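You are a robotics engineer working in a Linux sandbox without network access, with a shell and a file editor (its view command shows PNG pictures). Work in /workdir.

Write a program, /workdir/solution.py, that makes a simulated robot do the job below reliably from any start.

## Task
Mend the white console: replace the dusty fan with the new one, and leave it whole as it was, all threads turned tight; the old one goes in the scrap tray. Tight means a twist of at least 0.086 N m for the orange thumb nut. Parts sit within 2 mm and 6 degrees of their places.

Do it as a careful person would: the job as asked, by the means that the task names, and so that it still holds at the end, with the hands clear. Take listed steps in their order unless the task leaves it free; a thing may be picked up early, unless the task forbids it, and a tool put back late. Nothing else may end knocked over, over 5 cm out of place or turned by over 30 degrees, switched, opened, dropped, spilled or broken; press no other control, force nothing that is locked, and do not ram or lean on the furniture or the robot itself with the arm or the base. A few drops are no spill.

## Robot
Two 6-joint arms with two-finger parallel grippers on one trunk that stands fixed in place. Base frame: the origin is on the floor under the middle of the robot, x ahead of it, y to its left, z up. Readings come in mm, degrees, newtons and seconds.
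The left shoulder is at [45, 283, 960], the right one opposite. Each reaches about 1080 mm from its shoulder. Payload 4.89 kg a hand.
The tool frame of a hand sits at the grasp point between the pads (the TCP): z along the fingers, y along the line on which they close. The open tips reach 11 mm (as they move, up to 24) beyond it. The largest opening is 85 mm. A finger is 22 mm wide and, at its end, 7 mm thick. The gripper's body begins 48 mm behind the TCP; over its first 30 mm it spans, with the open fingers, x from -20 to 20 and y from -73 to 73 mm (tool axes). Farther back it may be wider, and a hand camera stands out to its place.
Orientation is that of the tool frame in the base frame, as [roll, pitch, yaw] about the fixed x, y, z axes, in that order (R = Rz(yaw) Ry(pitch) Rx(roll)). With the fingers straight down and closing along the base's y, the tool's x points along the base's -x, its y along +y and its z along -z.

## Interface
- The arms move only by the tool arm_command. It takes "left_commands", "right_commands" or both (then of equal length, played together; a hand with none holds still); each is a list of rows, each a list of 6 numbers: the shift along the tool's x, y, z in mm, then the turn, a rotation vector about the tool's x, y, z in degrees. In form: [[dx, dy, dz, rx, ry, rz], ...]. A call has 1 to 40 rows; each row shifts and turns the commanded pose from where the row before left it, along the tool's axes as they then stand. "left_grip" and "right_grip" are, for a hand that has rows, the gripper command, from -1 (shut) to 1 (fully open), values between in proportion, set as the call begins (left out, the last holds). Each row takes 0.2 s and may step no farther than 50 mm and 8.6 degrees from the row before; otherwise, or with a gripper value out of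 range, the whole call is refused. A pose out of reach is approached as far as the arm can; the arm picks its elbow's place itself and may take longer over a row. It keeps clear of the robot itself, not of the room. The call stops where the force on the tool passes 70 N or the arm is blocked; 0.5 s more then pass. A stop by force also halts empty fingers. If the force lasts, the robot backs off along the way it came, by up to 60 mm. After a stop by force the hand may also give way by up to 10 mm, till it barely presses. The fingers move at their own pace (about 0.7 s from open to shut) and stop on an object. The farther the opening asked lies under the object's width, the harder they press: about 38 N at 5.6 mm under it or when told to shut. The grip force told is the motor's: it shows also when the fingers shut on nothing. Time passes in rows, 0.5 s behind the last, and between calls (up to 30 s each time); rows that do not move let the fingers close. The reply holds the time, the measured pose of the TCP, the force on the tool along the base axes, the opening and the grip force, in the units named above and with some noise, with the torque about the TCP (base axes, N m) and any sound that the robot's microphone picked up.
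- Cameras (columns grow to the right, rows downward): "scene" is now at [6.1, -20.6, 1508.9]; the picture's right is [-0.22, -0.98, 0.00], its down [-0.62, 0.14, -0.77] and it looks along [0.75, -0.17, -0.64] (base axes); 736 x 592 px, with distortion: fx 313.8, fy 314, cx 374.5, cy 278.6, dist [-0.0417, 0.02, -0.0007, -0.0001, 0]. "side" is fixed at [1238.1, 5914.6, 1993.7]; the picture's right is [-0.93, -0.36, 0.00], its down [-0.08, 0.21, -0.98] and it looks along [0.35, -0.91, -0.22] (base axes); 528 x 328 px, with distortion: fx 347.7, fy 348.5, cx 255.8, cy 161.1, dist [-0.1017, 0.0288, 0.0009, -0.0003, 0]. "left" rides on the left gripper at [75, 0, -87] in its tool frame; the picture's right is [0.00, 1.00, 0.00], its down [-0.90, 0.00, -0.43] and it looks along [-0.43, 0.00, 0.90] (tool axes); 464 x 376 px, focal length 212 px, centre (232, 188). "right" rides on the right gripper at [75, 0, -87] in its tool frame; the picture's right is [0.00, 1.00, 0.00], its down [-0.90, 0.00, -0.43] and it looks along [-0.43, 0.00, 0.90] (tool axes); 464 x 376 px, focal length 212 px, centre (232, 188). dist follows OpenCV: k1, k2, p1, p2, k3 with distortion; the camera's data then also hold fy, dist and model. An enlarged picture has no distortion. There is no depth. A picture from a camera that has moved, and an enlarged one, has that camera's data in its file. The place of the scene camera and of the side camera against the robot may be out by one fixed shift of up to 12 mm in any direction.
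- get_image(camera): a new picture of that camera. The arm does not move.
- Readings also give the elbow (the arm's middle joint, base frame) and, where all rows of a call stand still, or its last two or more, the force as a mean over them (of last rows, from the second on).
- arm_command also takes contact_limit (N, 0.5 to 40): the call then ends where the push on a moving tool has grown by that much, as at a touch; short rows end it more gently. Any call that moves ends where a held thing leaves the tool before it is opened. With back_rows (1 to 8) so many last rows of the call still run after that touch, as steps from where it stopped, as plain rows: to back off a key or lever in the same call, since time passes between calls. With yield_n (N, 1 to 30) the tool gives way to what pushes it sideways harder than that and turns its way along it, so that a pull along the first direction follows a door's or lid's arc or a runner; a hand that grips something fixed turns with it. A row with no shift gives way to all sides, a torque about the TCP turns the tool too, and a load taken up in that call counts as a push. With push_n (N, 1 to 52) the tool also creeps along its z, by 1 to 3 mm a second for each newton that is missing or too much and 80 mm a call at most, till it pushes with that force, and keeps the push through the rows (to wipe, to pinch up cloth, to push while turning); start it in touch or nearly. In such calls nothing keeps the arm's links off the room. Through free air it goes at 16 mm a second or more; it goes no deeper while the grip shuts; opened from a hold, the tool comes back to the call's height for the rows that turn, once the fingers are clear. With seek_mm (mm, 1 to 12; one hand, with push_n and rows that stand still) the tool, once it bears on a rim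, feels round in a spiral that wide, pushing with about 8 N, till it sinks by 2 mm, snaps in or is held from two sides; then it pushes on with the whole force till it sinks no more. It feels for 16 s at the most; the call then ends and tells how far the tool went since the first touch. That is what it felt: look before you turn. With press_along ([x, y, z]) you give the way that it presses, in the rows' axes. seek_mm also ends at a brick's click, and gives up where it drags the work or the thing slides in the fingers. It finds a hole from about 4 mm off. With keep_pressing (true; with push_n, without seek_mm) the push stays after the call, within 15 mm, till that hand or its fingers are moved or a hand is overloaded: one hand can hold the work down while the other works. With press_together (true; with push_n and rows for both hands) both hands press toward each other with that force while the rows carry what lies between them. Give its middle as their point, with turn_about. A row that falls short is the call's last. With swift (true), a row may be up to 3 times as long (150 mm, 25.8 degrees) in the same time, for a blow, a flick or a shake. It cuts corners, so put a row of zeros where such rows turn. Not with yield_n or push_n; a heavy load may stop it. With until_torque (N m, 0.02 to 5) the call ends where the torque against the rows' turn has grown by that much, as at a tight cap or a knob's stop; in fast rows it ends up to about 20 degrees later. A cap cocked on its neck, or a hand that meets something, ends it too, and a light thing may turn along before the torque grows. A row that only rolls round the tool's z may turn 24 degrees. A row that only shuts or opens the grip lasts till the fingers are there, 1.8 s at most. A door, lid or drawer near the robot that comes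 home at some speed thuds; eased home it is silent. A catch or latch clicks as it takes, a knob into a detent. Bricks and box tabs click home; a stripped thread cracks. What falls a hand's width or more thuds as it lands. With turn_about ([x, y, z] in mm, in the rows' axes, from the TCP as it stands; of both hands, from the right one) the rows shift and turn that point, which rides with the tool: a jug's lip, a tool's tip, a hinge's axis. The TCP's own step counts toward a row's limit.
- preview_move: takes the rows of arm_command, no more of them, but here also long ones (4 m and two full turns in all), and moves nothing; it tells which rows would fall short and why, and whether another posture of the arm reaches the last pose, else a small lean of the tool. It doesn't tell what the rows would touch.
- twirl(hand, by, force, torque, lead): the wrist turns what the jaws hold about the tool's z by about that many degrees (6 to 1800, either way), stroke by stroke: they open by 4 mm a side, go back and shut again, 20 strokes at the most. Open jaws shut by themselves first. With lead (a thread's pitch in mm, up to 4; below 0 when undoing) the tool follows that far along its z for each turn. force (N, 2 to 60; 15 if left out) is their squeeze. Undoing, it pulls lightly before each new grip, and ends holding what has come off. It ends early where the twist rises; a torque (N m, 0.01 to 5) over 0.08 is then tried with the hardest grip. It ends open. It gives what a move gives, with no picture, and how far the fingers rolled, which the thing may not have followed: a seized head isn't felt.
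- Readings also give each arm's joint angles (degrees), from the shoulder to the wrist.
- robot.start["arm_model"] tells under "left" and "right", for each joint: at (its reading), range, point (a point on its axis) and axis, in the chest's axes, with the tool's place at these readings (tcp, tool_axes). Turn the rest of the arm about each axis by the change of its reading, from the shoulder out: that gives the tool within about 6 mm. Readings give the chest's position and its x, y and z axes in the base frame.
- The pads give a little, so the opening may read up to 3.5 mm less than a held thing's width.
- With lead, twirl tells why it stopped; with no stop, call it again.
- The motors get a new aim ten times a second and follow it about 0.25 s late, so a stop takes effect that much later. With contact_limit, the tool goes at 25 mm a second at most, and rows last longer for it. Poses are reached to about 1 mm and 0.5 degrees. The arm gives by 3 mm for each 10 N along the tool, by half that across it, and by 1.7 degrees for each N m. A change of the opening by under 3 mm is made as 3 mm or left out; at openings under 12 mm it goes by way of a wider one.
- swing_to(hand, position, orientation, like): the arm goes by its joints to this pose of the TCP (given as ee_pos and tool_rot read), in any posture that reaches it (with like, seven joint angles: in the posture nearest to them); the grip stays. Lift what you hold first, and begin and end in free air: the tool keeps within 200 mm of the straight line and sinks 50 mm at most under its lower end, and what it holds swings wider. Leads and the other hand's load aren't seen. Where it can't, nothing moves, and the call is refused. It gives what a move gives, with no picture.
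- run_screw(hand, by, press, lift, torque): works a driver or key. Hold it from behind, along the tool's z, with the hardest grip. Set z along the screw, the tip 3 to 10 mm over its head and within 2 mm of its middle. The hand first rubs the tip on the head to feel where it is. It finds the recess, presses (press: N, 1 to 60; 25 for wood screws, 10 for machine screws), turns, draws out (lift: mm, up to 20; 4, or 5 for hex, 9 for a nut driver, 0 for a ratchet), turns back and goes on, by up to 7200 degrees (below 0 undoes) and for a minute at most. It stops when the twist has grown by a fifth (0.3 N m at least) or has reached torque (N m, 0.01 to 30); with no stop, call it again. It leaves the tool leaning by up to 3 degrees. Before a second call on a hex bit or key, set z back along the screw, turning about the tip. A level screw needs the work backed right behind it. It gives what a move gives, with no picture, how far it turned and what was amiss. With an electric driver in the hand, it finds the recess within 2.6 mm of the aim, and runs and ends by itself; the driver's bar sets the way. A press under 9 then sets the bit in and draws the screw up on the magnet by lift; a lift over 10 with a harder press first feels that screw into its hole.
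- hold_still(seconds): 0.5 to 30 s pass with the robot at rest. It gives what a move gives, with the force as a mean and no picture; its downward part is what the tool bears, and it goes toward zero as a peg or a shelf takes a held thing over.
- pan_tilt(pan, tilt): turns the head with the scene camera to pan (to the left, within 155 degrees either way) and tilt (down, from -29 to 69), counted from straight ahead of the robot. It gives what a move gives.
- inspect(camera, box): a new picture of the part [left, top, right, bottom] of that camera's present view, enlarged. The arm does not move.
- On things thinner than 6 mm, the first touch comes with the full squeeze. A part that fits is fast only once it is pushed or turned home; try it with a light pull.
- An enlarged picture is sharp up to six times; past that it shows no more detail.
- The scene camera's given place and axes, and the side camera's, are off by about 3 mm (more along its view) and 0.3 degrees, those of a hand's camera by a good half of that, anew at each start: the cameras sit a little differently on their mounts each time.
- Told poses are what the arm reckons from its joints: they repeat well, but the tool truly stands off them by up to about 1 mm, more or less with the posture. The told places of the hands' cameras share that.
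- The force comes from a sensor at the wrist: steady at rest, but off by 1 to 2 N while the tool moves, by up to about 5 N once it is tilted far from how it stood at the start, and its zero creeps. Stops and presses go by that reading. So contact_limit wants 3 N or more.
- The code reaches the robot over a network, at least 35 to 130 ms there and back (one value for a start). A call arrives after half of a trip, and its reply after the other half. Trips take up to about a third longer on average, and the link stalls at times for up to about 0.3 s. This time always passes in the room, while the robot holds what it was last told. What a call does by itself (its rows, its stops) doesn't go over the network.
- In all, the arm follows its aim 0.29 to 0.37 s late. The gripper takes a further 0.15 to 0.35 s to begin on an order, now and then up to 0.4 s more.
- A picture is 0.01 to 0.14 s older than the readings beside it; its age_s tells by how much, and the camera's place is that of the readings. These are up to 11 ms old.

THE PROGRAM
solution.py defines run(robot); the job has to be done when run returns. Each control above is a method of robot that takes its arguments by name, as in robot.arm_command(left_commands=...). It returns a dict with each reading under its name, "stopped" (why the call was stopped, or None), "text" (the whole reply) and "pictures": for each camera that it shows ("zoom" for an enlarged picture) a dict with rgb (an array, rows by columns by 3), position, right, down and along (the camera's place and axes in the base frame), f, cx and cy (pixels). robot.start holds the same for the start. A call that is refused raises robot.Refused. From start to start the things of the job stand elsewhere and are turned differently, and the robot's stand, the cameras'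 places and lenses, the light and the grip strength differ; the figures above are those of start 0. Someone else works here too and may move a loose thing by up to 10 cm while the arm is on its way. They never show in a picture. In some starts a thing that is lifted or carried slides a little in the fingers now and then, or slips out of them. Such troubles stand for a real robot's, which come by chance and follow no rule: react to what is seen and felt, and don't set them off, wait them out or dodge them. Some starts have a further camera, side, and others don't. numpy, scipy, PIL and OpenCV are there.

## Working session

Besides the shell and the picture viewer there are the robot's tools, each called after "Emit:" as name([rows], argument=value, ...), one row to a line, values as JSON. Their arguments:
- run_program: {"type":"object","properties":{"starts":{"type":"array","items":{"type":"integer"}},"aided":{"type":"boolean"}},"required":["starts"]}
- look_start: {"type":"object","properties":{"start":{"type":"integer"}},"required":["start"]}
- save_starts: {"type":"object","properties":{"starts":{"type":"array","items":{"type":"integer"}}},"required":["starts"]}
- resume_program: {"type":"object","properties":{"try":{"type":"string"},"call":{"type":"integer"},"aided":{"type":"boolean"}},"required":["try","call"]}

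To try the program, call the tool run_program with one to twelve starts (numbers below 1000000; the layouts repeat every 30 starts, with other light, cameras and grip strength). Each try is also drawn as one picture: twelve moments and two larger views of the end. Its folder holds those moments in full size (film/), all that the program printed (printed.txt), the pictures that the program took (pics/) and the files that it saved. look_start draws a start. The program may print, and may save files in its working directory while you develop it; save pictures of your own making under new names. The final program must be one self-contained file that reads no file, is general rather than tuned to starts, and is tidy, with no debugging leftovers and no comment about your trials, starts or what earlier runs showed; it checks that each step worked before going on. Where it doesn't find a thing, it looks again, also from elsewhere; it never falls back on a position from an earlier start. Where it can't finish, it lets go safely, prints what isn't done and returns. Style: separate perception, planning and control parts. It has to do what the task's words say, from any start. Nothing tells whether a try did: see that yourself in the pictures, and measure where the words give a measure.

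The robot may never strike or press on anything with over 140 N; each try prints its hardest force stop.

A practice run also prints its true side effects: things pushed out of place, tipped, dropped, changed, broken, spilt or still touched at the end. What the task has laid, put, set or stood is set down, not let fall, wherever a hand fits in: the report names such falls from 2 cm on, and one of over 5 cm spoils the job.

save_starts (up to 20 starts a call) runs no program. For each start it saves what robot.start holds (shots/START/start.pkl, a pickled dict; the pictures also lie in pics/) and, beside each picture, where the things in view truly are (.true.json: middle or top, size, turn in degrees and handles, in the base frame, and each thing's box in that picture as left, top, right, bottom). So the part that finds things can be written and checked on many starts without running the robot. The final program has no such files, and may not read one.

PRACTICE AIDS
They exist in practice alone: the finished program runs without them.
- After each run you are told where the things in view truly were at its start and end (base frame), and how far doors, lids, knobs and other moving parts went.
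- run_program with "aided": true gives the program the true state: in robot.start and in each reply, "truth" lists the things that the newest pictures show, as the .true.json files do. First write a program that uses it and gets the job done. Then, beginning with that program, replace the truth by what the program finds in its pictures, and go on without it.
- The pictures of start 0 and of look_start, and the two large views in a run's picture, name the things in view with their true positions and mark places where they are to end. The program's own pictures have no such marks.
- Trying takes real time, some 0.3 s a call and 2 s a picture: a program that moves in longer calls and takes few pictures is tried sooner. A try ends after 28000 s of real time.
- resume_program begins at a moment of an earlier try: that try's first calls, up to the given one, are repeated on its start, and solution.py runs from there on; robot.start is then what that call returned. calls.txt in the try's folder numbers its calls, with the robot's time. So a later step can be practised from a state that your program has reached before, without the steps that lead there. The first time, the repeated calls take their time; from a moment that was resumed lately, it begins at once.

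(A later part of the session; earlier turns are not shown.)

```bash
cd /workdir; head -c 29000 src/60_job.py
```

```text
# ======================================================================================================
# The job
# ======================================================================================================

USUAL_TOP = 818.0           # about the height of the console's top on a work bench: where the search begins
REST = (400.0, 640.0, 1150.0)   # where the left hand waits
HANDOVER = (-170.0, -30.0, 80.0)    # where the hands pass a part to each other, in the console's frame
HANDOVER_TILT = 25.0        # the part is tilted up toward the left hand, to spare that arm's wrist
NUT_STAND = (-95.0, 0.0, 0.0)   # where a fallen nut is stood up again, in the console's frame
TIGHT = 0.12                # N m; the job asks for 0.086 at least
STROKE = 2 * WRIST_STOP
THREAD_LENGTH = 4.0         # a nut takes this far over its seat
ATTEMPTS = 7


class Job:
    def __init__(self, robot):
        self.robot = robot
        self.arm, self.helper = Arm(robot, "right"), Arm(robot, "left")
        self.console = None
        self.spots = {}
        blades = circle((0, 0), 12, 12)
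        self.hatch = Part("hatch", HATCH, is_grey, box((0, 0), (60, 60), 6), raised(pose(), HATCH_SEAT), 6, 25)
        self.filter = Part("dust filter", FILTER, is_grey, box((0, 0), (40, 40), 6), raised(pose(), FILTER_SEAT), 12)
        self.guard = Part("guard", GUARD, is_grey, circle((0, 0), 4, 6), raised(pose(), GUARD_SEAT), 10)
        self.old_fan = Part("dusty fan", FAN, is_brown, blades, raised(pose(), FAN_SEAT), 25)
        self.new_fan = Part("new fan", FAN, is_blue, blades, raised(pose(), FAN_SEAT), 25)
        self.nuts = [Part(f"{which} nut", NUT, is_orange, circle((0, 0), 5, 7), rim=8, push=6)
                     for which in ("first", "second")]
        self.tray = Part("scrap tray", TRAY, is_red, box((0, 0), (48, 43), 15))
        self.stack = [self.hatch, self.filter, *self.nuts, self.guard]
        self.parts = [self.hatch, self.filter, self.guard, self.old_fan, self.new_fan, *self.nuts, self.tray]
        for part in (*self.stack, self.old_fan):
            part.seated = True

    def steps(self):
        """The job as a list of what is to be done, the method that does it, and that method's arguments."""
        return [("find the console", self.find_console), ("look over the bench", self.survey),
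                *[(f"take out the {part.name}", self.take_out, part) for part in self.stack],
                ("put the dusty fan in the scrap tray", self.scrap),
                *[(f"fit the {part.name}", self.put_in, part) for part in [self.new_fan, *self.stack[::-1]]],
                ("check the work", self.check)]

    @staticmethod
    def attempt(method, *arguments):
        for _ in range(ATTEMPTS):
            try:
                return method(*arguments)
            except Mishap as mishap:
                reason = str(mishap)
                print(f"Setback: {reason}.")
        raise Unfinished(reason)

    # ---- Getting about

    @property
    def top(self):
        return self.console[2, 3]

    def travel(self, target, opening=None):
        self.arm.travel(target, self.top + TRAVEL, opening)

    def hover(self, place, height=TRAVEL):
        """Brings the hand over a place and facing it, as near as it reaches, and opens it if it is empty."""
        place = trued(place, 12)
        distance = (self.top + height + tilt_of(place) - place[2, 3]) / place[2, 2]
        tool = self.arm.reach.leaned(place @ pose((0, 0, distance)) @ DOWN, place[:3, 3], tilt_of(place))
        self.travel(self.arm.reach.drawn_in(tool), None if self.arm.load else WIDE_OPEN)

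    def carry_over(self, place):
        """Brings the held part over a place, turned as it is to lie there."""
        self.travel(self.arm.reach.drawn_in(at_height(place @ inverse(self.arm.held), self.top + TRAVEL), 4))

    def things(self, but=None):
        """The kinds and places of the console and of what lies about it."""
        lying = [part for part in self.parts if part.place is not None and not part.seated]
        return [(CONSOLE, self.console)] + [(p.kind, p.place) for p in lying if p not in (but, self.arm.load)]

    def obstacles(self, but=None):
        """Points on the edges of the console's opening, of the knobs or bare studs in it, and of the other things."""
        knobs = [carry(part.seat, circle((0, 0), 9 if part.seated else 2, 9)[:, :3])
                 for part in (*self.nuts, self.guard) if part.seat is not None]
        return np.vstack([carry(self.console, np.vstack([WELL_EDGES, *knobs])),
                          *[outline(*thing) for thing in self.things(but)]])

    def best_grasp(self, part, place):
        return best_grasp(part.kind, place, self.arm.reach, yaw_of(self.console), self.obstacles(part))

    # ---- Finding the console

    def console_guesses(self):
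        """Places that look like the console, in the first pictures and then in new ones from elsewhere."""
        plane = pose((550, -150, USUAL_TOP))
        pictures = self.robot.start["pictures"]
        views = [View(pictures["scene"]), self.arm.view_of(pictures["right"]), self.helper.view_of(pictures["left"])]
        self.helper.travel(pose(REST) @ DOWN, REST[2])
        for bearing in (0, 45, -45, 20):
            guesses = sorted((spot_console(view, plane, 650) for view in views), key=lambda guess: -guess[0])
            yield from (place for likeness, place in guesses if likeness > 0.35)
            station = at_height(pose(self.arm.reach.foot, bearing) @ pose((550, 0, 0)), USUAL_TOP + 220)
            self.arm.travel(station @ DOWN, station[2, 3], WIDE_OPEN)
            views = [self.arm.look(), View(self.robot.get_image(camera="scene")["pictures"]["scene"])]

    def find_console(self):
        for guess in self.console_guesses():
            self.console = turned_near(guess, heading(self.arm.reach.outward(guess)) - 90, 180)
            self.hover(self.console @ pose((-80, 0, 0)), OVERVIEW)
            view = self.arm.look()
            likeness, place = max((spot_console(view, raised(self.console, height), 60, 2.5)
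                                   for height in range(-36, 37, 12)), key=lambda guess: guess[0])
            if likeness > 0.4:
                self.console = turned_near(place, yaw_of(self.console), 180)
                self.arm.balance = white_balance(view, self.console)
                if self.measure_console():
                    return
        raise Unfinished("the console is not to be seen")

    def measure_console(self):
        """Finds the console's exact pose and the camera's error, by a touch and by pictures from two sides."""
        self.hover(self.console, TRAVEL + 25)
        self.arm.travel(self.console @ pose((-95, 0, TRAVEL)) @ DOWN, self.top + TRAVEL + 25, 14)
        if not self.arm.feel_down_to(self.top):
            return False
        self.console = at_height(self.console, self.arm.tool[2, 3] - tip_reach(self.arm.width))
        views, places = [], []
        for turn in (180, 0):
            self.hover(self.console @ pose(yaw=turn), TRAVEL + 12)
            views.append(self.arm.look())
            guesses = [raised(self.console, height) for height in (-4, -2, 0, 2, 4)]
            found = locate(views[-1], CLOSED_CONSOLE, guesses, 12, 4, FREE, count=2)[0]
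            if found.merit < CLOSED_CONSOLE.good:
                return False
            places.append(found.place)
        self.arm.camera_error, self.console = calibrate(views, places, self.top)
        return True

    def sight_console(self, view):
        """Follows the console in the little play that its cradle leaves it."""
        fits = [fit([view], CONSOLE, self.console, LYING), *locate(view, CONSOLE, [self.console], 8, 1, LYING, count=5)]
        found = max(fits, key=lambda f: f.merit - 0.01 * apart(f.place, self.console))
        if found.merit >= CONSOLE.good:
            self.console = found.place

    # ---- Finding the other things

    def levels(self, part):
        """The heights on which a part may lie."""
        levels = [BOARD_TOP, BENCH_TOP]
        if part.seat is not None:
            levels += [BOARD_TOP + TRAY_FLOOR, part.seat[2, 3], part.seat[2, 3] + part.rim, 0.0]
        return self.top + np.unique(levels)

    def stations(self):
        offsets = (-130, 0), (-390, -50), (260, 0), (-500, 0), (-260, 90), (0, -120)
        return [self.console @ pose((x, y, 0)) for x, y in offsets]

    def floor_at(self, place):
        """The lowest and the highest level on which a fallen thing may stand at a place."""
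        u, v = np.abs(carry(inverse(self.console), place[:3, 3])[:2])
        if max(u, v) < WELL_HALF:
            return self.top + FAN_SEAT, self.top
        if u < CONSOLE.half[0] and v < CONSOLE.half[1]:
            return self.top + FILTER_SEAT, self.top
        return self.top + BENCH_TOP, self.top + BOARD_TOP + 8

    def spot(self, view, part, tilted=False):
        """The likely places of a part in a picture taken from high up."""
        below = pose(view.camera[:3, 3] + 90 * view.camera[:3, 2], yaw_of(self.console))
        fits = locate(view, part.kind, [at_height(below, level) for level in self.levels(part)], 260, 180, FREE)
        if tilted and part.kind is not NUT:
            fits += locate_tilted(view, part.kind, at_height(levelled(view.tool), self.top - 30), 120, self.floor_at)
        places = [other.place for other in self.nuts if part.kind is NUT and other is not part]
        known = len(places)
        for found in sorted(fits, key=lambda f: 0.002 * tilt_of(f.place) - f.merit):
            if (found.merit > part.kind.good - 0.2 and part.has_colour(view, found.place)
                    and all(view.pixels_apart(found.place, place) > 8 for place in places)):
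                places.append(found.place)
        return places[known:]

    def survey(self):
        """Finds the new fan, the tray, and spots for the part in the hand and for those that are to come out."""
        wanted = [part for part in self.parts if part is self.arm.load or part.seated and part in self.stack]
        ground = Ground()
        for station, margin in zip(self.stations(), (8, 8, 8, 8, 4, 0)):
            self.hover(station, OVERVIEW)
            view = self.arm.look()
            ground.add(view, self.console)
            for part in (self.new_fan, self.tray):
                if part.place is None:
                    part.place = next(iter(self.spot(view, part)), None)
            spots = parking_plan(ground, self.console, self.arm.reach, [p.kind for p in wanted], self.things(), margin)
            if spots and self.new_fan.place is not None and self.tray.place is not None:
                self.spots.update(zip(wanted, spots))
                return
        raise Unfinished("the new fan, the scrap tray or room for the parts is not to be seen")

    def examine(self, part, guess):
        """The exact fit of a loose part that lies about at a guess, flat or tilted and with either side up, or None."""
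        views = []
        for shift in (self.arm.mount[0, 3], 0):
            try:
                self.hover(eased(guess, 30) @ pose((shift, 0, 0)))
            except Blocked:
                return None
            views.append(self.arm.look(part.kind.surround(guess, 16)))
        fits = [found for kind in sides_of(part.kind)
                for found in locate_in_both(views, kind, raised(guess, part.kind.face - kind.face), self.levels(part))]
        if part.kind is NUT:
            fits += locate_fallen_nut(views, guess, self.levels(part))
        fits = [f for f in fits if carry(f.place, f.kind.corners)[:, 2].min() > self.top + BENCH_TOP - 5]
        return part.best_of(views[-1], sorted(fits, key=lambda f: 0.02 * min(tilt_of(f.place), 4) - f.merit))

    def guesses(self, part):
        """Where a loose part may be: where it last was, and then where it shows from high up."""
        if not part.dropped:
            yield part.place
        last = pose(part.place[:3, 3], yaw_of(self.console))
        for station in [last, *[last @ pose((x, y, 0)) for x, y in ((90, 0), (-90, 0), (0, -80), (0, 80))],
                        *self.stations()]:
            self.hover(station, OVERVIEW)
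            yield from self.spot(self.arm.look(), part, tilted=True)[:2]

    def find(self, part):
        for guess in self.guesses(part):
            guess = self.best_grasp(part, guess)
            for side in (0, 180):
                found = self.examine(part, guess @ pose(yaw=side))
                if found is not None:
                    part.kind, part.dropped = found.kind, False
                    part.place = turned_near(trued(found.place), yaw_of(part.place), part.kind.period)
                    return
        raise Unfinished(f"the {part.name} is not to be seen")

    def sight_in_console(self, part):
        """Looks for a part in its seat, and tells whether it is there."""
        self.hover(self.console)
        view = self.arm.look()
        self.sight_console(view)
        if part.seat is None:
            self.assign_studs(view)
        part.place = self.console @ part.seat
        if part.kind.radius < 50:
            view = self.arm.look(part.kind.surround(part.place, 8))
        found = part.best_of(view, locate(view, part.kind, [part.place], 3, 4, LYING if part.kind is NUT else FREE))
        if found is not None:
            part.place = found.place
        return found is not None

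    def assign_studs(self, view):
        seats = [pose((x, y, NUT_SEAT)) for x, y in product((-STUD_PITCH, STUD_PITCH), repeat=2)]
        seats = [seat for seat in seats if self.nuts[0].has_colour(view, self.console @ seat)]
        if len(seats) != len(self.nuts):
            raise Mishap("the two thumb nuts are not to be seen")
        for nut, seat in zip(self.nuts, seats):
            nut.seat, nut.place = seat, self.console @ seat

    # ---- Taking and laying down

    def take(self, part):
        """Gets a part into the fingers, right side up if it is to be used again."""
        if self.arm.load is not part:
            self.pick_up(part)
        if part.kind in RIGHTED and part is not self.old_fan:
            self.turn_over(part)

    def pick_up(self, part):
        """Takes hold of a part and lifts it clear, wherever it is."""
        if not (part.seated and self.sight_in_console(part)):
            part.seated = False
            self.find(part)
            if part.kind is NUT:
                self.recover(part)
            part.seated = apart(part.place, self.console @ part.seat) < 8
        if part.seated and part.kind is NUT:
            self.unscrew(part)
        else:
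            self.close_on(part)
        self.lift()
        if tilt_of(self.arm.tool @ self.arm.held) > 3:
            self.carry_over(levelled(self.arm.tool @ self.arm.held))

    def lift(self):
        """Draws the held part gently out of what it sits in, and then up to the height for travel."""
        part = self.arm.load
        if self.arm.feel(-part.rim - 0.4 * part.push, limit=1.6 * part.push):
            self.arm.release()
            raise Mishap(f"the {part.name} is stuck")
        part.seated = False
        height = max(self.top + TRAVEL, self.arm.tool[2, 3] + 10)
        self.arm.move(self.arm.reach.drawn_in(at_height(self.arm.tool, height), 4))

    def reach_round(self, part, grasp):
        """Brings the open fingers down on both sides of a part."""
        above = grasp @ approach_of(part.kind)
        height = max(self.top + TRAVEL + tilt_of(above) / 2, above[2, 3] + 8)
        self.travel(self.arm.reach.drawn_in(at_height(above, height), 4), opening_for(part.kind))
        if self.arm.creep_to(above):
            self.arm.settle(above, 0.45 if part.kind is NUT else 1.0)
            self.arm.advance((inverse(self.arm.tool) @ grasp)[2, 3], limit=6)
        if (inverse(self.arm.tool) @ grasp)[2, 3] > 2.5:
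            raise Mishap(f"something is in the way of the fingers at the {part.name}")

    def close_on(self, part):
        place = self.best_grasp(part, trued(part.place))
        part.place = turned_near(place, yaw_of(part.place), 180) if part.kind is not NUT else place
        grasp = grasp_in_reach(part.kind, place, self.arm.reach)
        if self.arm.reach.spare(grasp) < 0:
            raise Unfinished(f"the {part.name} is out of reach")
        self.reach_round(part, grasp)
        self.arm.grip(part)

    def measure_held(self, view=None):
        """Finds how the part sits in the fingers, and tells whether it could be made out."""
        kind = self.arm.load.kind
        if view is None or kind.radius < 50:
            view = self.arm.look(kind.surround(self.arm.tool @ self.arm.held, 8))
        found = locate_held(view.behind(), kind, view.tool @ self.arm.held)
        if found is not None:
            self.arm.held = inverse(view.tool) @ found.place
        return found is not None

    def set_down(self, tool):
        """Lowers the held part until it stands, about where the tool has this pose, and lets go of it.

        Tells whether it did.
        """
        part = self.arm.load
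        self.travel(raised(tool, 30))
        if not self.arm.feel_down_to(tool[2, 3] - 14) or self.arm.tool[2, 3] > tool[2, 3] + 8:
            return False
        self.arm.release(6 if part is self.old_fan else 11)
        part.place = levelled(part.place)
        self.arm.move(self.arm.reach.drawn_in(raised(self.arm.tool, 30), 2))
        return True

    def lay_aside(self):
        """Lays the held part on its spot."""
        part = self.arm.load
        if part not in self.spots or part.kind in RIGHTED:
            self.survey()
        spot = max((self.spots[part] @ pose(yaw=turn) for turn in (0, 180)),
                   key=lambda place: min(self.arm.reach.spare(place @ inverse(self.arm.held)), 15))
        self.carry_over(spot)
        if part.kind is not NUT:
            self.measure_held()
        if not self.set_down(spot @ inverse(self.arm.held)):
            del self.spots[part]
            raise Mishap(f"the spot for the {part.name} is not free")

    def take_out(self, part):
        self.take(part)
        self.lay_aside()

    def scrap(self):
        self.take(self.old_fan)
        self.find(self.tray)
        self.measure_held()
        tool = pose_in_tray(levelled(self.tray.place), self.arm.held, self.arm.reach, yaw_of(self.console),
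                            self.obstacles())
        if tool is None:
            raise Unfinished("the scrap tray is out of reach")
        if not (self.set_down(tool) and self.fan_is_in_tray()):
            raise Mishap("the dusty fan did not come to lie on the tray's floor")

    def fan_is_in_tray(self):
        self.find(self.tray)
        self.find(self.old_fan)
        corners = carry(inverse(self.tray.place) @ self.old_fan.place, FAN.corners)
        return (np.abs(corners) < (*TRAY.half, TRAY.height)).all()

    # ---- Turning over a part that has landed upside down

    def turn_over(self, part):
        """The left hand pinches the held part by its rim, rolls by half a turn, and hands it back."""
        self.present(part)
        try:
            self.helper.pinch(self.arm.tool @ self.arm.held @ pinch_of(part.kind), part.kind.thickness, REST[2])
            self.arm.release()
            part.kind, part.dropped = RIGHTED[part.kind], True
            self.arm.move(self.arm.tool @ pose((0, 0, -70)))
            self.helper.roll_to(self.helper.wrist - np.copysign(180, self.helper.wrist))
            part.place = self.helper.tool @ pose(yaw=180) @ inverse(pinch_of(part.kind))
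            self.attempt(self.take_back, part)
        finally:
            self.attempt(self.helper.withdraw, pose(REST) @ DOWN)
        if part.dropped:
            raise Mishap(f"the {part.name} slipped out of the left hand")
        self.carry_over(levelled(part.place))

    def present(self, part):
        """Holds the part out toward the left arm, with the camera on the far side."""
        if self.arm.held[0, 0] > 0:
            self.arm.held = self.arm.held @ pose(yaw=180)
        station = self.console @ pose(HANDOVER)
        station = pose(station[:3, 3], heading(-self.helper.reach.outward(station)))
        self.travel(station @ twist(np.r_[0, 0, 0, 0, -HANDOVER_TILT, 0]) @ inverse(self.arm.held))
        self.measure_held()

    def take_back(self, part):
        """Takes the part from the left hand, if that still has it."""
        if not self.helper.pinches(part.kind.thickness):
            return
        self.arm.move(part.place @ grasp_of(part.kind) @ pose((0, 0, -70)), opening=WIDE_OPEN)
        view = self.arm.look(part.kind.surround(part.place, 12))
        view = view.behind((self.helper.tool, gripper_boxes(self.helper.width)))
        found = part.best_of(view, locate(view, part.kind, [part.place], 10, 12, FREE))
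        if found is not None:
            part.place = found.place
        self.reach_round(part, part.place @ grasp_of(part.kind))
        self.arm.grip(part)
        part.dropped = False

    # ---- Recovering a nut that has fallen

    def lies_deep(self, nut):
        """Tells whether the nut lies on the console's floor."""
        x, y, z = (inverse(self.console) @ nut.place @ NUT_MIDDLE)[:3, 3]
        return max(abs(x), abs(y)) < WELL_HALF and z < GUARD_SEAT - 2

    def recover(self, nut):
        """Sees to it that a loose nut stands upright where the fingers can take it."""
        for _ in range(ATTEMPTS):
            if self.lies_deep(nut) and (self.old_fan.seated or self.new_fan.seated):
                self.dig_out(nut)
            elif self.lies_deep(nut) or fall_of(nut.place) > STEEP:
                self.stand_up(nut)
            else:
                return
            self.find(nut)
        raise Mishap(f"the {nut.name} does not stand upright")

    def dig_out(self, nut):
        """Beside the fan the fingers have no room: takes out all, then the nut, and puts back what is to stay."""
        inside = [part for part in (*self.nuts, self.guard, self.old_fan, self.new_fan) if part.seated]
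        for part in (*inside, nut):
            self.attempt(self.take_out, part)
        if self.new_fan in inside:
            for part in inside[::-1]:
                self.attempt(self.put_in, part)

    def stand_up(self, nut):
        """Lays the nut on the console's top, or, if it lies there already, tips it by a quarter turn at most."""
        stand = self.console @ pose(NUT_STAND, 180)
        foot = foot_of(nut.place, yaw_of(stand))
        is_ready = apart(foot, stand) < 20 and abs(wrap(yaw_of(foot) - yaw_of(stand))) < 25
        pitch = min(fall_of(nut.place), 80) - 20
        grasp = (pitched_grasp(foot, -20) if is_ready else
                 grasp_of_fallen(nut.place, self.arm.reach, yaw_of(stand), self.obstacles(nut)))
        nut.place = foot
        self.reach_round(nut, grasp)
        self.arm.grip(nut)
        self.lift()
        if not self.set_down(pitched_grasp(stand, pitch) if is_ready else stand @ inverse(self.arm.held)):
            self.lay_aside()

    # ---- Fitting

    def lower_over_seat(self, part):
        """Lowers the held part over its seat until it bears, and gives the tool's height for it to be home."""
        self.carry_over(self.console @ part.seat)
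        view = self.arm.look()
        if part.kind is not NUT and not self.measure_held(view):
            raise Mishap(f"the {part.name} is not to be made out in the fingers")
        self.sight_console(view)
        tool = self.console @ part.seat @ inverse(self.arm.held)
        self.arm.move(raised(tool, part.rim + 8))
        self.arm.settle(raised(tool, part.rim + 8), 0.4)
        self.arm.feel_down_to(tool[2, 3] - 6)
        return tool[2, 3]

    def push_in(self, part, home):
        """Gets the part that bears on its seat home, or a nut onto its stud, and tells whether it did."""
        if part.kind is NUT:
            return self.arm.seek(part.push) or self.arm.tool[2, 3] < home + THREAD_LENGTH + 1.5
        if self.arm.tool[2, 3] > home + 2:
            self.arm.seek(part.push)
        self.arm.feel_down_to(home - 3 - 0.4 * part.push, part.push)
        return self.arm.tool[2, 3] < home + 2

    def put_in(self, part):
        if self.arm.load:
            self.lay_aside()    # after a setback, begin with a fresh hold
        self.take(part)
        if tilt_of(self.arm.held) > 8:
            raise Mishap(f"the {part.name} is held askew")
        if not self.push_in(part, self.lower_over_seat(part)):
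            self.lift()
            raise Mishap(f"the {part.name} does not go into its place")
        if part.kind is NUT:
            self.screw_on(part)
        else:
            self.arm.release()
            part.seated = True
        if not self.sits_right(part):
            raise Mishap(f"the {part.name} does not sit right")

    def sits_right(self, part):
        if not self.sight_in_console(part):
            return False
        seat = turned_near(self.console @ part.seat, yaw_of(part.place), part.kind.period)
        return np.abs(carry(part.place, part.kind.corners) - carry(seat, part.kind.corners)).max() < 2

    # ---- The thumb nuts

    def comes_along(self):
        """Tries the nut in the fingers with a light pull."""
        before = self.arm.tool[2, 3]
        self.arm.play([[0, 0, -2.5, 0, 0, 0], STILL])
        return self.arm.tool[2, 3] > before + 1.2

    def wind_up(self, nut, wrist):
        """Rolls the hand to an angle of its wrist, and gives the grasp at that angle for the nut in its seat."""
        self.arm.roll_to(wrist)
        return pose((self.console @ nut.seat)[:3, 3], yaw_of(self.arm.tool @ DOWN)) @ grasp_of(NUT)

    def unscrew(self, nut):
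        """Ends with the nut off its thread and in the fingers."""
        self.hover(self.console @ nut.seat)
        grasp = self.wind_up(nut, WRIST_STOP)
        self.reach_round(nut, grasp)
        rise = travel_in(STROKE)
        for stroke in range(1, 15):
            self.arm.play([STILL, *roll_rows(-STROKE, -rise)], opening=0)
            if self.arm.width < NUT.grip_width - 3.5:
                raise Mishap(f"the fingers did not get hold of the {nut.name}")
            pulled = stroke * rise > THREAD_LENGTH - 1
            if pulled and self.comes_along():
                self.arm.load, self.arm.held = nut, inverse(grasp_of(NUT))
                return
            too_high = self.arm.tool[2, 3] + 2.5 * pulled - (grasp[2, 3] + min(stroke * rise, THREAD_LENGTH))
            self.arm.play([STILL, *roll_rows(STROKE, too_high)], opening=NUT.grip_width + 8)
        raise Unfinished(f"the {nut.name} does not come off")

    def screw_on(self, nut):
        """Takes a new hold of the nut that rests on its stud, turns it down until it is tight, and lets go of it."""
        self.arm.release()
        grasp = self.wind_up(nut, -WRIST_STOP)
        nut.seated, nut.place = True, grasp @ inverse(grasp_of(NUT))
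        self.arm.move(raised(grasp, THREAD_LENGTH))
        self.arm.settle(raised(grasp, THREAD_LENGTH), 0.45)
        self.arm.grip(nut)
        self.arm.feel(6)
        self.arm.play([[0, 0, 1, 0, 0, 0]])
        self.arm.load = None
        to_go = THREAD_LENGTH
        for _ in range(20):
            start = self.arm.wrist
            ran_free = self.arm.play([STILL, *roll_rows(WRIST_STOP - start, travel_in(STROKE))], opening=0,
                                     until_torque=TIGHT)
            to_go = max(to_go - travel_in(self.arm.wrist - start), 0)
            too_high = self.arm.tool[2, 3] - grasp[2, 3] - to_go
            self.arm.play([STILL, *roll_rows(-WRIST_STOP - self.arm.wrist, too_high)], opening=NUT.grip_width + 8)
            if not ran_free and self.tighten():
                if to_go > 2:
                    raise Mishap(f"the {nut.name} binds on its thread")
                return
        raise Mishap(f"the {nut.name} does not get tight")

    def tighten(self):
        """Turns the nut in small steps, and tells whether the twist rose to what is wanted.

        The twist is read with the hand at rest, when it is no more than what the thread holds.
        """
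        self.arm.play([STILL] * 4)
        zero, twists = self.arm.torque, [0.0, 0.0]
        self.arm.play([STILL], opening=0)
        while min(twists[-2:]) < TIGHT and len(twists) < 16:
            self.arm.play([*roll_rows(3 if twists[-1] > 0.8 * TIGHT else 6), STILL, STILL])
            twists.append(self.arm.torque - zero)
        self.arm.play([STILL], opening=NUT.grip_width + 8)
        return min(twists[-2:]) >= TIGHT

    # ---- The end

    def check(self):
        if self.arm.load is self.old_fan or not self.fan_is_in_tray():
            self.scrap()
        if self.arm.load or not self.sits_right(self.hatch):
            self.put_in(self.hatch)

    def let_go(self):
        """Lays down what the hand may hold, and lifts the hand clear."""
        if self.arm.load:
            self.lay_aside()
        self.arm.move(self.arm.reach.drawn_in(at_he
```

```bash
cd /workdir; tail -n 32 src/60_job.py; cat dev/debug.py dev/build.sh dev/t13.py dev/tv.py dev/resume.py; cat dev/ex/nutdrop.py dev/ex/nutflip.py
```

```text
            twists.append(self.arm.torque - zero)
        self.arm.play([STILL], opening=NUT.grip_width + 8)
        return min(twists[-2:]) >= TIGHT

    # ---- The end

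    def check(self):
        if self.arm.load is self.old_fan or not self.fan_is_in_tray():
            self.scrap()
        if self.arm.load or not self.sits_right(self.hatch):
            self.put_in(self.hatch)

    def let_go(self):
        """Lays down what the hand may hold, and lifts the hand clear."""
        if self.arm.load:
            self.lay_aside()
        self.arm.move(self.arm.reach.drawn_in(at_height(self.arm.tool, USUAL_TOP + OVERVIEW + 40)))


def run(robot):
    job = Job(robot)
    steps = job.steps()
    try:
        while steps:
            job.attempt(*steps[0][1:])
            del steps[0]
    except (Unfinished, robot.Refused) as trouble:
        print(f"Stopped: {trouble}. Not done: {'; '.join(name for name, *_ in steps)}.")
    try:
        job.attempt(job.let_go)
    except (Unfinished, robot.Refused) as trouble:
        print(f"The hand is not clear: {trouble}.")


# ---- development only
import pickle as _pk, os as _os, traceback as _tb, time as _time
_log = open("log.txt", "w", buffering=1); _n = [0]; _t = [0]; _calls = [0]
np.set_printoptions(precision=2, suppress=True, linewidth=200)
def _S(T): return '%s y%.2f t%.2f' % (T[:3, 3], yaw_of(T), tilt_of(T))
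_J = [None]; _seen = set(); _T = [None]
def _C(T):
    j = _J[0]
    return _S(T if j is None or j.console is None else inverse(j.console) @ T)
def L(*a): print(*a, file=_log)
class _Robot:
    def __init__(s, r): s.r = r; s.start = r.start; s.Refused = r.Refused
    def __getattr__(s, n):
        f = getattr(s.r, n)
        def call(**k):
            rep = f(**k); _calls[0] += 1
            if 't' in rep: _t[0] = rep['t']
            if 'left_commands' in k and 'left_ee_pos' in rep:
                T = pose(rep['left_ee_pos'], axes=Rotation.from_euler('xyz', rep['left_tool_rot'], degrees=True).as_matrix())
                extra = [l for l in rep['text'].split('\n') if not l.startswith(('t:', 'left_', 'right_', 'chest', 'head pan', 'stopped in row', 'left joints', 'right joints'))]
                L('  #%d t%.0f LEFT n%d %s' % (_calls[0], rep['t'], len(k['left_commands']), {a[-6:]: round(b, 2) for a, b in k.items() if not isinstance(b, (list, str))}),
                  _C(T), np.round(rep['left_joint angles']), 'F', rep['left_contact_force'], 'FR', rep['right_contact_force'], 'w', rep['left_width'], rep['left_finger_force'], (rep['stopped'] or '')[:200], *extra)
            elif 'right_ee_pos' in rep:
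                rows = k.get('right_commands', [])
                T = pose(rep['right_ee_pos'], axes=Rotation.from_euler('xyz', rep['right_tool_rot'], degrees=True).as_matrix())
                extra = [l for l in rep['text'].split('\n') if not l.startswith(('t:', 'left_', 'right_', 'chest', 'head pan', 'stopped in row', 'left joints', 'right joints'))]
                L('  #%d t%.0f %s n%d %s' % (_calls[0], rep['t'], '' if n == 'arm_command' else n, len(rows), {a[-6:]: round(b, 2) for a, b in k.items() if not isinstance(b, (list, str))}),
                  _C(T @ DOWN), 'j%.0f' % rep['right_joint angles'][-1], 'F', rep['right_contact_force'], 'Tz', rep['right_ft_torque'][2], 'w', rep['right_width'], rep['right_finger_force'], (rep['stopped'] or '').replace('(right hand): ','').replace('the force on the tool changed by as much as was asked','touch').split('; the commanded')[0][:150], *extra)
            if rep.get('truth'): _T[0] = rep['truth']
            for x in rep.get('truth') or []:
                if 'centre' in x and any(w in x['name'] for w in ('fan', 'nut', 'guard', 'filter', 'tray', 'white')):
                    key = (x['name'], tuple(x['centre']), x.get('yaw'), x.get('tilt'))
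                    if key not in _seen:
                        _seen.add(key); j = _J[0]
                        T = pose((*x['centre'][:2], x['foot_top_z'][0]), x.get('yaw') or 0)
                        L('      TRUE', x['name'], _C(T), 'tilt', x.get('tilt'), {a: b for a, b in x.items() if a not in ('name', 'centre', 'yaw', 'tilt', 'foot_top_z', 'size', 'box')})
            return rep
        return call
_look = Arm.look
def look(self, points=None):
    v = _look(self, points); _n[0] += 1; v.n = _n[0]
    j = _J[0]
    _pk.dump(dict(v.__dict__, rgb=np.clip(v.rgb, 0, 255).astype(np.uint8), console=j.console, truth=_T[0], held=self.held, load=self.load and self.load.name), open('v%03d.pkl' % v.n, 'wb'))
    L('  #%d view %d%s' % (_calls[0], v.n, '' if points is None else ' zoom'))
    return v
Arm.look = look
_locate = locate
_names = {id(globals()[n]): n for n in 'HATCH FILTER GUARD FAN NUT TRAY CONSOLE CLOSED_CONSOLE UPTURNED_GUARD UPTURNED_FAN UPTURNED_NUT'.split()}
def locate(view, kind, guesses, *a, **k):
    t = _time.process_time(); fs = _locate(view, kind, guesses, *a, **k)
    if not fs: L('    fit none'); return fs
    _pk.dump((getattr(view, 'n', 0), _names[id(kind)], guesses, a, k, [(f.place, f.quality, f.seen) for f in fs], view.screens), open('fits.pkl', 'ab'))
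    L('    fit v%d %s' % (getattr(view, 'n', 0), _names[id(kind)]), _C(fs[0].place), 'vs guess', untwist(inverse(guesses[0]) @ fs[0].place), 'q', [round(f.merit, 2) for f in fs[:4]], 'seen %.2f' % fs[0].seen, '%.1fs' % (_time.process_time() - t))
    return fs
_lfn = locate_fallen_nut
def locate_fallen_nut(views, guess, levels):
    fs = _lfn(views, guess, levels); up = locate_in_both(views, NUT, guess, levels)
    for tag, g in (('upright', up), ('upturned', [f for f in fs if tilt_of(f.place) < 5]), ('toppled', [f for f in fs if tilt_of(f.place) > 5])):
        g = sorted(g, key=lambda f: -f.merit)
        if g:
            m = inverse(_J[0].console) @ g[0].place @ NUT_MIDDLE
            other = [f.merit for f in g if f.place[:3, 2] @ g[0].place[:3, 2] < 0.5]
            L('    NUT', tag, '%.2f' % g[0].merit, m[:3, 3], 'axis', m[:3, 2], 'other %.2f' % max(other, default=0))
    return fs
def _trace(name):
    f = getattr(Job, name)
    def g(self, *a, **k):
        L('%s %s t%.0f #%d' % (name, ' '.join(x.name for x in a if isinstance(x, Part)), _t[0], _calls[0]))
        try: r = f(self, *a, **k)
        except (Mishap, Unfinished) as e:
            L('!!', name, type(e).__name__, e); raise
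        if name == 'measure_console': L('   console', _S(self.console), 'cam', untwist(self.arm.camera_error), 'bal', self.arm.balance)
        if name == 'survey': L('   ', [(p.name, _C(s)) for p, s in self.spots.items()], _C(self.tray.place), _C(self.new_fan.place))
        if name in ('measure_held', 'close_on'): L('    held', untwist(grasp_of(self.arm.load.kind) @ self.arm.held))
        return r
    setattr(Job, name, g)
for _name in 'find_console measure_console survey find take close_on measure_held set_down take_out lay_aside scrap lower_over_seat examine put_in unscrew screw_on tighten check let_go turn_over present take_back recover dig_out stand_up'.split():
    if hasattr(Job, _name): _trace(_name)
_init = Job.__init__
def _i(self, robot): _J[0] = self; _init(self, robot)
Job.__init__ = _i
_steps = Job.steps
_RESUME = None; _EXPERIMENT = None
_PF = ('seat', 'place', 'seated', 'dropped')
def _state(j):
    a = j.arm; ix = lambda p: None if p is None else j.parts.index(p)
    st = j.robot.start
    start = {k: v for k, v in st.items() if k not in ('pictures', 'truth')}
    start['pictures'] = {n: dict(st['pictures'][n], rgb=np.zeros(np.shape(st['pictures'][n]['rgb']), np.uint8)) for n in ('left', 'right')}
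    return dict(call=_calls[0], start=start, console=j.console, spots={ix(p): s for p, s in j.spots.items()}, parts=[{k: getattr(p, k) for k in _PF} for p in j.parts], kinds=[_names[id(p.kind)] for p in j.parts],
                arm=dict(camera_error=a.camera_error, balance=a.balance, held=a.held), load=ix(a.load))
def _restore(j, s):
    j.console = s['console']; j.spots = {j.parts[i]: v for i, v in s['spots'].items()}
    for p, d in zip(j.parts, s['parts']): p.__dict__.update(d)
    for p, n in zip(j.parts, s.get('kinds', [])): p.kind = globals()[n]
    j.arm.__dict__.update(s['arm']); j.arm.load = None if s['load'] is None else j.parts[s['load']]
def steps(self):
    out = []
    def wrapped(i, f):
        def g(*a):
            if not _os.path.exists('state%02d.pkl' % i):
                _pk.dump(dict(_state(self), step=i), open('state%02d.pkl' % i, 'wb')); L('STEP %d call %d' % (i, _calls[0]))
            return f(*a)
        return g
    out = [(s[0], wrapped(i, s[1]), *s[2:]) for i, s in enumerate(_steps(self))]
    if _RESUME:
        _restore(self, _RESUME); self.arm.note(self.robot.r.start); self.helper.note(self.robot.r.start); out = out[_RESUME['step']:_RESUME.get('end')]
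    if _EXPERIMENT: return [('experiment', _EXPERIMENT, self)]
    return out
Job.steps = steps
_run = run
def run(robot):
    r = _Robot(robot)
    if _RESUME: _RESUME['start']['pictures'].setdefault('left', _RESUME['start']['pictures']['right']); r.start = _RESUME['start']; _calls[0] = _RESUME['call']
    try: _run(r)
    except Exception: _tb.print_exc(); _tb.print_exc(file=_log)
    print('time', _t[0], 'calls', _calls[0], 'views', _n[0])
def _true(name, near=None):
    c = [x for x in _T[0] if name in x['name'] and 'centre' in x]
    if not c: return 'unseen'
    near = _J[0].arm.tool if near is None else near
    x = min(c, key=lambda x: np.hypot(*(np.array(x['centre'][:2]) - near[:2, 3])))
    return '%s tilt %s' % (_C(pose((*x['centre'][:2], x['foot_top_z'][0]), x.get('yaw') or 0)), x.get('tilt'))
_TN = {'hatch': 'fan hatch', 'dust filter': 'dust filter', 'guard': 'fan guard', 'new fan': 'new fan', 'dusty fan': 'dusty fan', 'first nut': 'thumb nut', 'second nut': 'thumb nut', 'scrap tray': 'scrap tray'}
#!/bin/sh
cd /workdir
python3 - <<'PY'
import glob
open('solution.py','w').write('\n\n\n'.join(open(f).read().strip('\n') for f in sorted(glob.glob('src/[0-9]*.py')))+'\n')
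PY
[ "$1" = clean ] || cat dev/debug.py >> solution.py
python3 -m py_compile solution.py && python3 -m pyflakes solution.py 2>/dev/null | head -20
awk 'length>120 && !/^# ----/ {print FILENAME": "FNR" too long"}' src/*.py
wc -l solution.py
exec(open('dev/tv.py').read())
import sys
for run in sorted(glob.glob('runs/04[129]_*')):
    run=run[5:]; F=[f for f in FITS(run) if f[1]=='NUT' and len(f[2])>1 and f[3][0]==14]
    for a,b in zip(F[::2],F[1::2]):
        vs=[RV(run,a[0]),RV(run,b[0])]; g=a[2][-1]; top=vs[0].console[2,3]; lv=top+np.array([-78,-68,-64,-25,-17,0.])
        up=max([f.merit for f in locate_in_both(vs,NUT,g,lv)],default=0)
        dn=max([f.merit for f in locate_in_both(vs,UPTURNED_NUT,g,lv)],default=0)
        tp=max([f.merit for f in locate_toppled_nut(vs,g)],default=0)
        print(run,a[0],'%.2f %.2f %.2f'%(up,dn,tp), '<<<' if up-max(dn,tp)<0.15 else '')
import os,sys,time,glob,pickle; sys.path.insert(0,'dev')
exec(''.join(open(f).read() for f in sorted(glob.glob('src/[0-9]*.py'))))
from geo import pk,truth; from mont import mont
np.set_printoptions(precision=2,suppress=True,linewidth=170)
def V(tag,d='g18',corr=np.eye(4)):
    p=pk(tag,d); return View(p,camera_pose(p)@corr,pose(p['tcp'],axes=p['R']),p['w'])
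def overlay(v,kind,place,k=2):
    im=cv2.resize(np.clip(255*(v.rgb[:,:,::-1]/255)**.8,0,255).astype(np.uint8),None,fx=k,fy=k,interpolation=cv2.INTER_CUBIC)
    pts,px,ac,w=match_edges(v,kind,place,0.5); pr=v.project(carry(place,pts))
    for a,b,n,ww in zip(pr,px,ac,w):
        good=ww>0 and abs((a-b)@n)<max(.7,.25*v.pixels_per_mm(place[:3,3]))
        cv2.circle(im,tuple(((a+.5)*k*16-8).astype(int)),20,(0,255,0) if good else (0,0,255),-1,cv2.LINE_AA,4)
    return im
def S(T): return '%s yaw %.2f tilt %.2f'%(T[:3,3],yaw_of(T),tilt_of(T))
def start_views(s):
    st=pickle.load(open(f'shots/{s}/start.pkl','rb')); out={}
    for n,p in st['pictures'].items():
        tool=None
        if n in('left','right'): tool=pose(st[n+'_ee_pos'],axes=Rotation.from_euler('xyz',st[n+'_tool_rot'],degrees=True).as_matrix())
        out[n]=View(p,None,tool,85)
    return st,out
def RD(run): return f'runs/{run}' if os.path.isdir(f'runs/{run}') else sorted(glob.glob(f'runs/{run}*'))[0]
def RV(run,n):
    d=pickle.load(open(f'{RD(run)}/v{n:03d}.pkl','rb')); v=View.__new__(View); v.__dict__.update(d); v.rgb=d['rgb'].astype(np.float32); return v
def FITS(run):
    f=open(f'{RD(run)}/fits.pkl','rb'); out=[]
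    while True:
        try: out.append(pickle.load(f))
        except EOFError: return out
def show(run,ns,cols=3,w=620,refit=False):
    F=FITS(run); ims=[];L=[]
    for n in ns:
        v=RV(run,n); fs=[f for f in F if f[0]==n]
        if not fs: ims.append(np.clip(255*(v.rgb[:,:,::-1]/255)**.8,0,255).astype(np.uint8)); L.append(str(n)); continue
        _,name,gs,a,k,res,scr=fs[-1]; kind=globals()[name]; v.screens=scr; place=res[0][0]; q=res[0][1]
        if refit: f=locate(v,kind,gs,*a,**k)[0]; place,q=f.place,f.quality
        ims.append(overlay(v,kind,place)); L.append('%d %s %.2f'%(n,name,q))
    mont(ims,cols,w,'dev/t.png',L)
"""resume.py RUN STEP [END] [experiment file]: builds solution.py to go on from that step"""
import numpy as np, sys,glob,pickle,zlib,base64,subprocess,os
os.chdir('/workdir'); subprocess.run(['dev/build.sh'])
d=glob.glob(f'runs/{sys.argv[1]}*')[0]
s=pickle.load(open(f'{d}/state{int(sys.argv[2]):02d}.pkl','rb'))
rest=sys.argv[3:]
if rest and rest[0].isdigit(): s['end']=int(rest.pop(0))
if os.environ.get('CALL'): s['call']=int(os.environ['CALL'])
if os.environ.get('PATCH'): exec(os.environ['PATCH'])
with open('solution.py','a') as f:
    f.write('\nimport zlib as _z, base64 as _b\n_RESUME = _pk.loads(_z.decompress(_b.b64decode(%r)))\n'%base64.b64encode(zlib.compress(pickle.dumps(s))))
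    if rest: f.write(open(rest[0]).read())
print('try',os.path.basename(d),'call',s['call'])
def _drop(job, part, u, v, moving=0):
    arm = job.arm
    job.attempt(job.take, part)
    at = job.console @ pose((u, v, 0))
    job.hover(at @ pose((-moving * 110, 0, 0)))
    rows = rows_between(arm.tool, pose(job.console[:3, 0] * moving * 170) @ arm.tool) if moving else [STILL] * 3
    try: arm.play(rows, opening=part.kind.grip_width + 6)
    except Mishap: pass
    arm.load = None; part.place = arm.tool @ arm.held; part.dropped = True; part.seated = False
    arm.play([STILL] * 5, opening=85); job.hover(pose(part.place[:3, 3], yaw_of(job.console)), OVERVIEW); arm.look()
    t = _t[0]; c = _calls[0]; n = _n[0]
    print('DROP', part.name, u, v, moving, 'call', c, '->', _true(_TN[part.name])); L('DROP', part.name, u, v, _true(_TN[part.name]))
    job.attempt(job.take, part)
    print('    back in %.0fs, %d calls, views %d-%d' % (_t[0] - t, _calls[0] - c, n, _n[0]), _true(_TN[part.name]))
def _EXPERIMENT(job):
    nut = job.nuts[0]
    print('tray', _C(job.tray.place), 'fan', _C(job.new_fan.place), [(p.name, _C(p.place)) for p in job.stack])
    for a in [(-100,0,1),(-200,0,-1),(-220,0,1),(-95,30,-1),(-200,10,-1),(-180,0,1),(-125,0,0),(-150,0,-1),(-210,0,1),(-100,-30,-1)]: _drop(job, nut, *a)
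    job.attempt(job.put_in, nut)
def _flipped(place): return place @ NUT_MIDDLE @ pitched(180) @ inverse(NUT_MIDDLE)
def _say(tag, job, nut):
    m = inverse(job.console) @ nut.place @ NUT_MIDDLE
    print(tag, 'call', _calls[0], 'view', _n[0], 'seen', m[:3, 3], 'fall %.0f' % fall_of(nut.place), '| true', _true('thumb nut', nut.place))
def _topple(job, nut, times):
    job.find(nut); _say('start', job, nut)
    job.stand_up(nut); job.find(nut); _say('on stand', job, nut)
    for _ in range(times):
        nut.place = _flipped(nut.place); job.stand_up(nut); job.find(nut); _say('tipped', job, nut)
def _EXPERIMENT(job):
    nut = job.nuts[0]
    _topple(job, nut, 2)
    job.recover(nut); _say('recovered', job, nut)
    job.attempt(job.put_in, nut)
```

```bash
cd /workdir; cat dev/ex/nutflip_base.py; python3 dev/t13.py | paste - - - -; ls runs | tail -20; df -h . | tail -1
```

```text
def _flipped(place): return place @ NUT_MIDDLE @ pitched(180) @ inverse(NUT_MIDDLE)
def _say(tag, job, nut):
    m = inverse(job.console) @ nut.place @ NUT_MIDDLE
    print(tag, 'call', _calls[0], 'view', _n[0], 'seen', m[:3, 3], 'fall %.0f' % fall_of(nut.place), '| true', _true('thumb nut', nut.place))
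def _topple(job, nut, times):
    job.find(nut); _say('start', job, nut)
    job.stand_up(nut); job.find(nut); _say('on stand', job, nut)
    for _ in range(times):
        nut.place = _flipped(nut.place); job.stand_up(nut); job.find(nut); _say('tipped', job, nut)
041_start53 39 0.96 0.86 0.64 <<<	041_start53 44 0.95 0.81 0.58 <<<	041_start54 39 0.96 0.84 0.61 <<<	041_start54 44 0.95 0.86 0.68 <<<
041_start55 39 0.97 0.86 0.68 <<<	041_start55 44 0.92 0.86 0.67 <<<	041_start56 39 0.93 0.80 0.67 <<<	041_start56 44 0.97 0.86 0.65 <<<
041_start58 39 0.91 0.79 0.60 <<<	041_start58 44 0.83 0.81 0.60 <<<	041_start59 39 0.92 0.84 0.61 <<<	041_start59 44 0.86 0.78 0.67 <<<
041_start60 39 0.98 0.86 0.61 <<<	041_start60 44 0.96 0.85 0.61 <<<	041_start60 46 0.01 0.01 0.00 <<<	041_start60 48 0.00 0.00 0.00 <<<
041_start60 51 0.97 0.85 0.61 <<<	041_start61 39 0.92 0.86 0.72 <<<	041_start61 44 0.92 0.86 0.70 <<<	041_start62 39 0.98 0.85 0.61 <<<
041_start62 44 0.96 0.79 0.63 	041_start63 39 0.90 0.78 0.61 <<<	041_start63 44 0.88 0.82 0.62 <<<	041_start64 42 0.94 0.78 0.64 
041_start64 47 0.98 0.87 0.68 <<<	041_start65 39 0.95 0.84 0.68 <<<	041_start65 41 0.00 0.01 0.00 <<<	041_start65 43 0.00 0.00 0.00 <<<
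041_start65 46 0.92 0.86 0.65 <<<	041_start65 51 0.96 0.77 0.65 	042_start66 43 0.89 0.78 0.65 <<<	042_start66 48 0.89 0.82 0.66 <<<
042_start67 42 0.94 0.86 0.67 <<<	042_start67 47 0.92 0.75 0.64 	042_start68 42 0.98 0.85 0.75 <<<	042_start68 47 0.90 0.84 0.68 <<<
042_start69 39 0.97 0.85 0.68 <<<	042_start69 44 0.97 0.82 0.62 	042_start70 39 0.93 0.77 0.57 	042_start70 41 0.00 0.00 0.00 <<<
042_start70 43 0.00 0.00 0.00 <<<	042_start70 46 0.96 0.83 0.55 <<<	042_start70 51 0.95 0.73 0.57 	042_start71 42 0.95 0.85 0.63 <<<
042_start71 47 0.97 0.85 0.58 <<<	042_start72 42 0.87 0.79 0.72 <<<	042_start72 47 0.97 0.86 0.65 <<<	042_start75 39 0.97 0.82 0.62 <<<
042_start75 44 0.96 0.85 0.64 <<<	042_start76 42 0.93 0.80 0.68 <<<	042_start76 47 0.96 0.85 0.63 <<<	042_start77 39 0.96 0.83 0.56 <<<
042_start77 44 0.97 0.85 0.64 <<<	049_start78 39 0.95 0.82 0.61 <<<	049_start78 44 0.93 0.73 0.61 	049_start79 49 0.88 0.80 0.58 <<<
049_start79 54 0.92 0.86 0.60 <<<	049_start80 42 0.90 0.84 0.67 <<<	049_start80 47 0.97 0.86 0.70 <<<	049_start80 50 0.12 0.11 0.63 <<<
049_start80 52 0.16 0.21 0.81 <<<	049_start80 56 0.96 0.85 0.65 <<<	049_start81 39 0.97 0.85 0.66 <<<	049_start81 44 0.88 0.85 0.67 <<<
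049_start82 39 0.98 0.86 0.62 <<<	049_start82 44 0.91 0.81 0.63 <<<	049_start83 42 0.98 0.86 0.63 <<<	049_start83 47 0.96 0.79 0.61 
049_start84 39 0.97 0.85 0.61 <<<	049_start84 44 0.96 0.85 0.59 <<<	049_start85 39 0.96 0.86 0.70 <<<	049_start85 44 0.96 0.85 0.66 <<<
049_start86 42 0.96 0.83 0.62 <<<	049_start86 47 0.97 0.85 0.67 <<<	049_start87 39 0.96 0.86 0.62 <<<	049_start87 44 0.89 0.80 0.69 <<<
049_start88 39 0.95 0.85 0.62 <<<	049_start88 44 0.95 0.86 0.65 <<<	049_start89 42 0.95 0.86 0.61 <<<	049_start89 47 0.97 0.84 0.59 <<<
043_start73
044_start73
045_start73
046_start73
047_start55
048_start52
049_start78
049_start79
049_start80
049_start81
049_start82
049_start83
049_start84
049_start85
049_start86
049_start87
049_start88
049_start89
050_start84
051_start84
/dev/vda        252G  8.5G   73G  11% /
```

```bash
cd /workdir; grep -h "NUT \(upright\|upturned\|toppled\)\|^examine" runs/051_start84/log.txt runs/050_start84/log.txt; cat runs/051_start84/printed.txt; cat dev/t12.py
```

```text
examine first nut t0 #265
    NUT upright 0.94 [-159.75  -82.81  -62.06] axis [0. 0. 1.] other 0.00
    NUT upturned 0.86 [-159.74  -82.81  -62.29] axis [-0. -0. -1.] other 0.00
    NUT toppled 0.61 [-159.67  -82.76  -61.82] axis [ 0.75  0.05 -0.66] other 0.61
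examine first nut t591 #281
    NUT upright 0.92 [-94.46   0.04   5.54] axis [0. 0. 1.] other 0.00
    NUT upturned 0.80 [-94.5    0.06   5.53] axis [-0. -0. -1.] other 0.00
    NUT toppled 0.81 [-94.37  -0.12   5.8 ] axis [ 0.33  0.66 -0.68] other 0.81
examine first nut t624 #300
    NUT upright 0.24 [-99.43  -1.06   7.87] axis [0. 0. 1.] other 0.00
    NUT upturned 0.25 [-101.28   -1.     11.2 ] axis [-0. -0. -1.] other 0.00
    NUT toppled 0.85 [-97.32  -0.94   7.04] axis [-1.    0.    0.02] other 0.68
examine first nut t660 #319
    NUT upright 0.86 [-99.51   0.64   4.03] axis [0. 0. 1.] other 0.00
    NUT upturned 0.98 [-99.51   0.65   3.98] axis [-0. -0. -1.] other 0.00
    NUT toppled 0.82 [-99.52   0.85   4.53] axis [-0.7  -0.08  0.71] other 0.82
examine first nut t693 #337
    NUT upright 0.29 [-94.88   1.65   6.3 ] axis [0. 0. 1.] other 0.00
    NUT upturned 0.25 [-100.2     1.78   10.8 ] axis [-0. -0. -1.] other 0.00
    NUT toppled 0.86 [-96.62   1.61   7.53] axis [ 0.99 -0.01 -0.13] other 0.76
examine first nut t725 #354
    NUT upright 0.97 [-100.79    0.97    5.62] axis [0. 0. 1.] other 0.00
    NUT upturned 0.79 [-100.88    0.97    5.71] axis [-0. -0. -1.] other 0.00
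    NUT toppled 0.78 [-101.07    1.22    6.31] axis [ 0.68  0.09 -0.72] other 0.78
examine first nut t732 #359
    NUT upright 0.94 [-100.89    1.2     6.09] axis [0. 0. 1.] other 0.00
    NUT upturned 0.84 [-100.92    1.21    6.06] axis [-0. -0. -1.] other 0.00
    NUT toppled 0.80 [-100.73    1.35    6.09] axis [ 0.34 -0.65 -0.68] other 0.80
examine first nut t0 #265
examine first nut t588 #283
examine first nut t592 #287
examine first nut t606 #297
examine first nut t610 #301
examine first nut t622 #309
examine first nut t626 #313
examine first nut t638 #321
examine first nut t642 #325
examine first nut t654 #333
examine first nut t658 #337
examine first nut t683 #351
examine first nut t688 #355
examine first nut t700 #363
examine first nut t704 #367
start call 269 view 2 seen [-159.75  -82.81  -62.06] fall 0 | true [-159.42  -84.05  -67.39] y-46.87 t0.11 tilt 0
on stand call 286 view 4 seen [-94.46   0.04   5.54] fall 0 | true [-93.81  -1.04   0.43] y-46.87 t0.11 tilt 0
tipped call 305 view 6 seen [-97.32  -0.94   7.04] fall 89 | true [-96.64  -2.47  -2.57] y-89.87 t0.11 tilt 90
tipped call 324 view 8 seen [-99.51   0.65   3.98] fall 180 | true [-98.76  -0.35   0.43] y-111.87 t0.11 tilt 180
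recovered call 359 view 12 seen [-100.79    0.97    5.62] fall 0 | true [-100.18   -0.35    0.43] y-66.87 t0.11 tilt 0
time 863.6 calls 420 views 17
exec(open('dev/tv.py').read())
import sys
def test(run,a,b,gs=None):
    F=[f for f in FITS(run) if f[0]==a]; vs=[RV(run,a),RV(run,b)]; g=F[0][2][-1]; C=inverse(vs[0].console)
    t=time.time(); fs=sorted(locate_toppled_nut(vs,g),key=lambda f:-f.merit); t=time.time()-t
    print(run,a,'guess',(C@g)[:3,3],'%.1fs'%t)
    for f in fs[:3]:
        m=C@f.place@NUT_MIDDLE; print('   q %.2f'%f.merit,m[:3,3],'axis',m[:3,2],'fall %.0f'%np.degrees(np.arccos(m[2,2])))
    return vs,fs
if __name__=='__main__':
    ims=[]
    for a in (5,7,11,13,16,18): 
        vs,fs=test('050_start84',a,a+1)
        for v in vs:
            im=np.clip(v.rgb[:,:,::-1],0,255).astype(np.uint8).copy()
            p=orange_patch(v,fs[0].place[:3,3]); im[p[:,1],p[:,0],0]=200
            for q in v.project(carry(fs[0].place,NUT_HULL)): cv2.circle(im,tuple(q.round().astype(int)),1,(0,255,0),-1)
            ims.append(im)
    mont(ims,4,460,'dev/t.png',[str(i) for i in range(len(ims))])
    for a in (39,44): test('049_start84',a,a+1)
```

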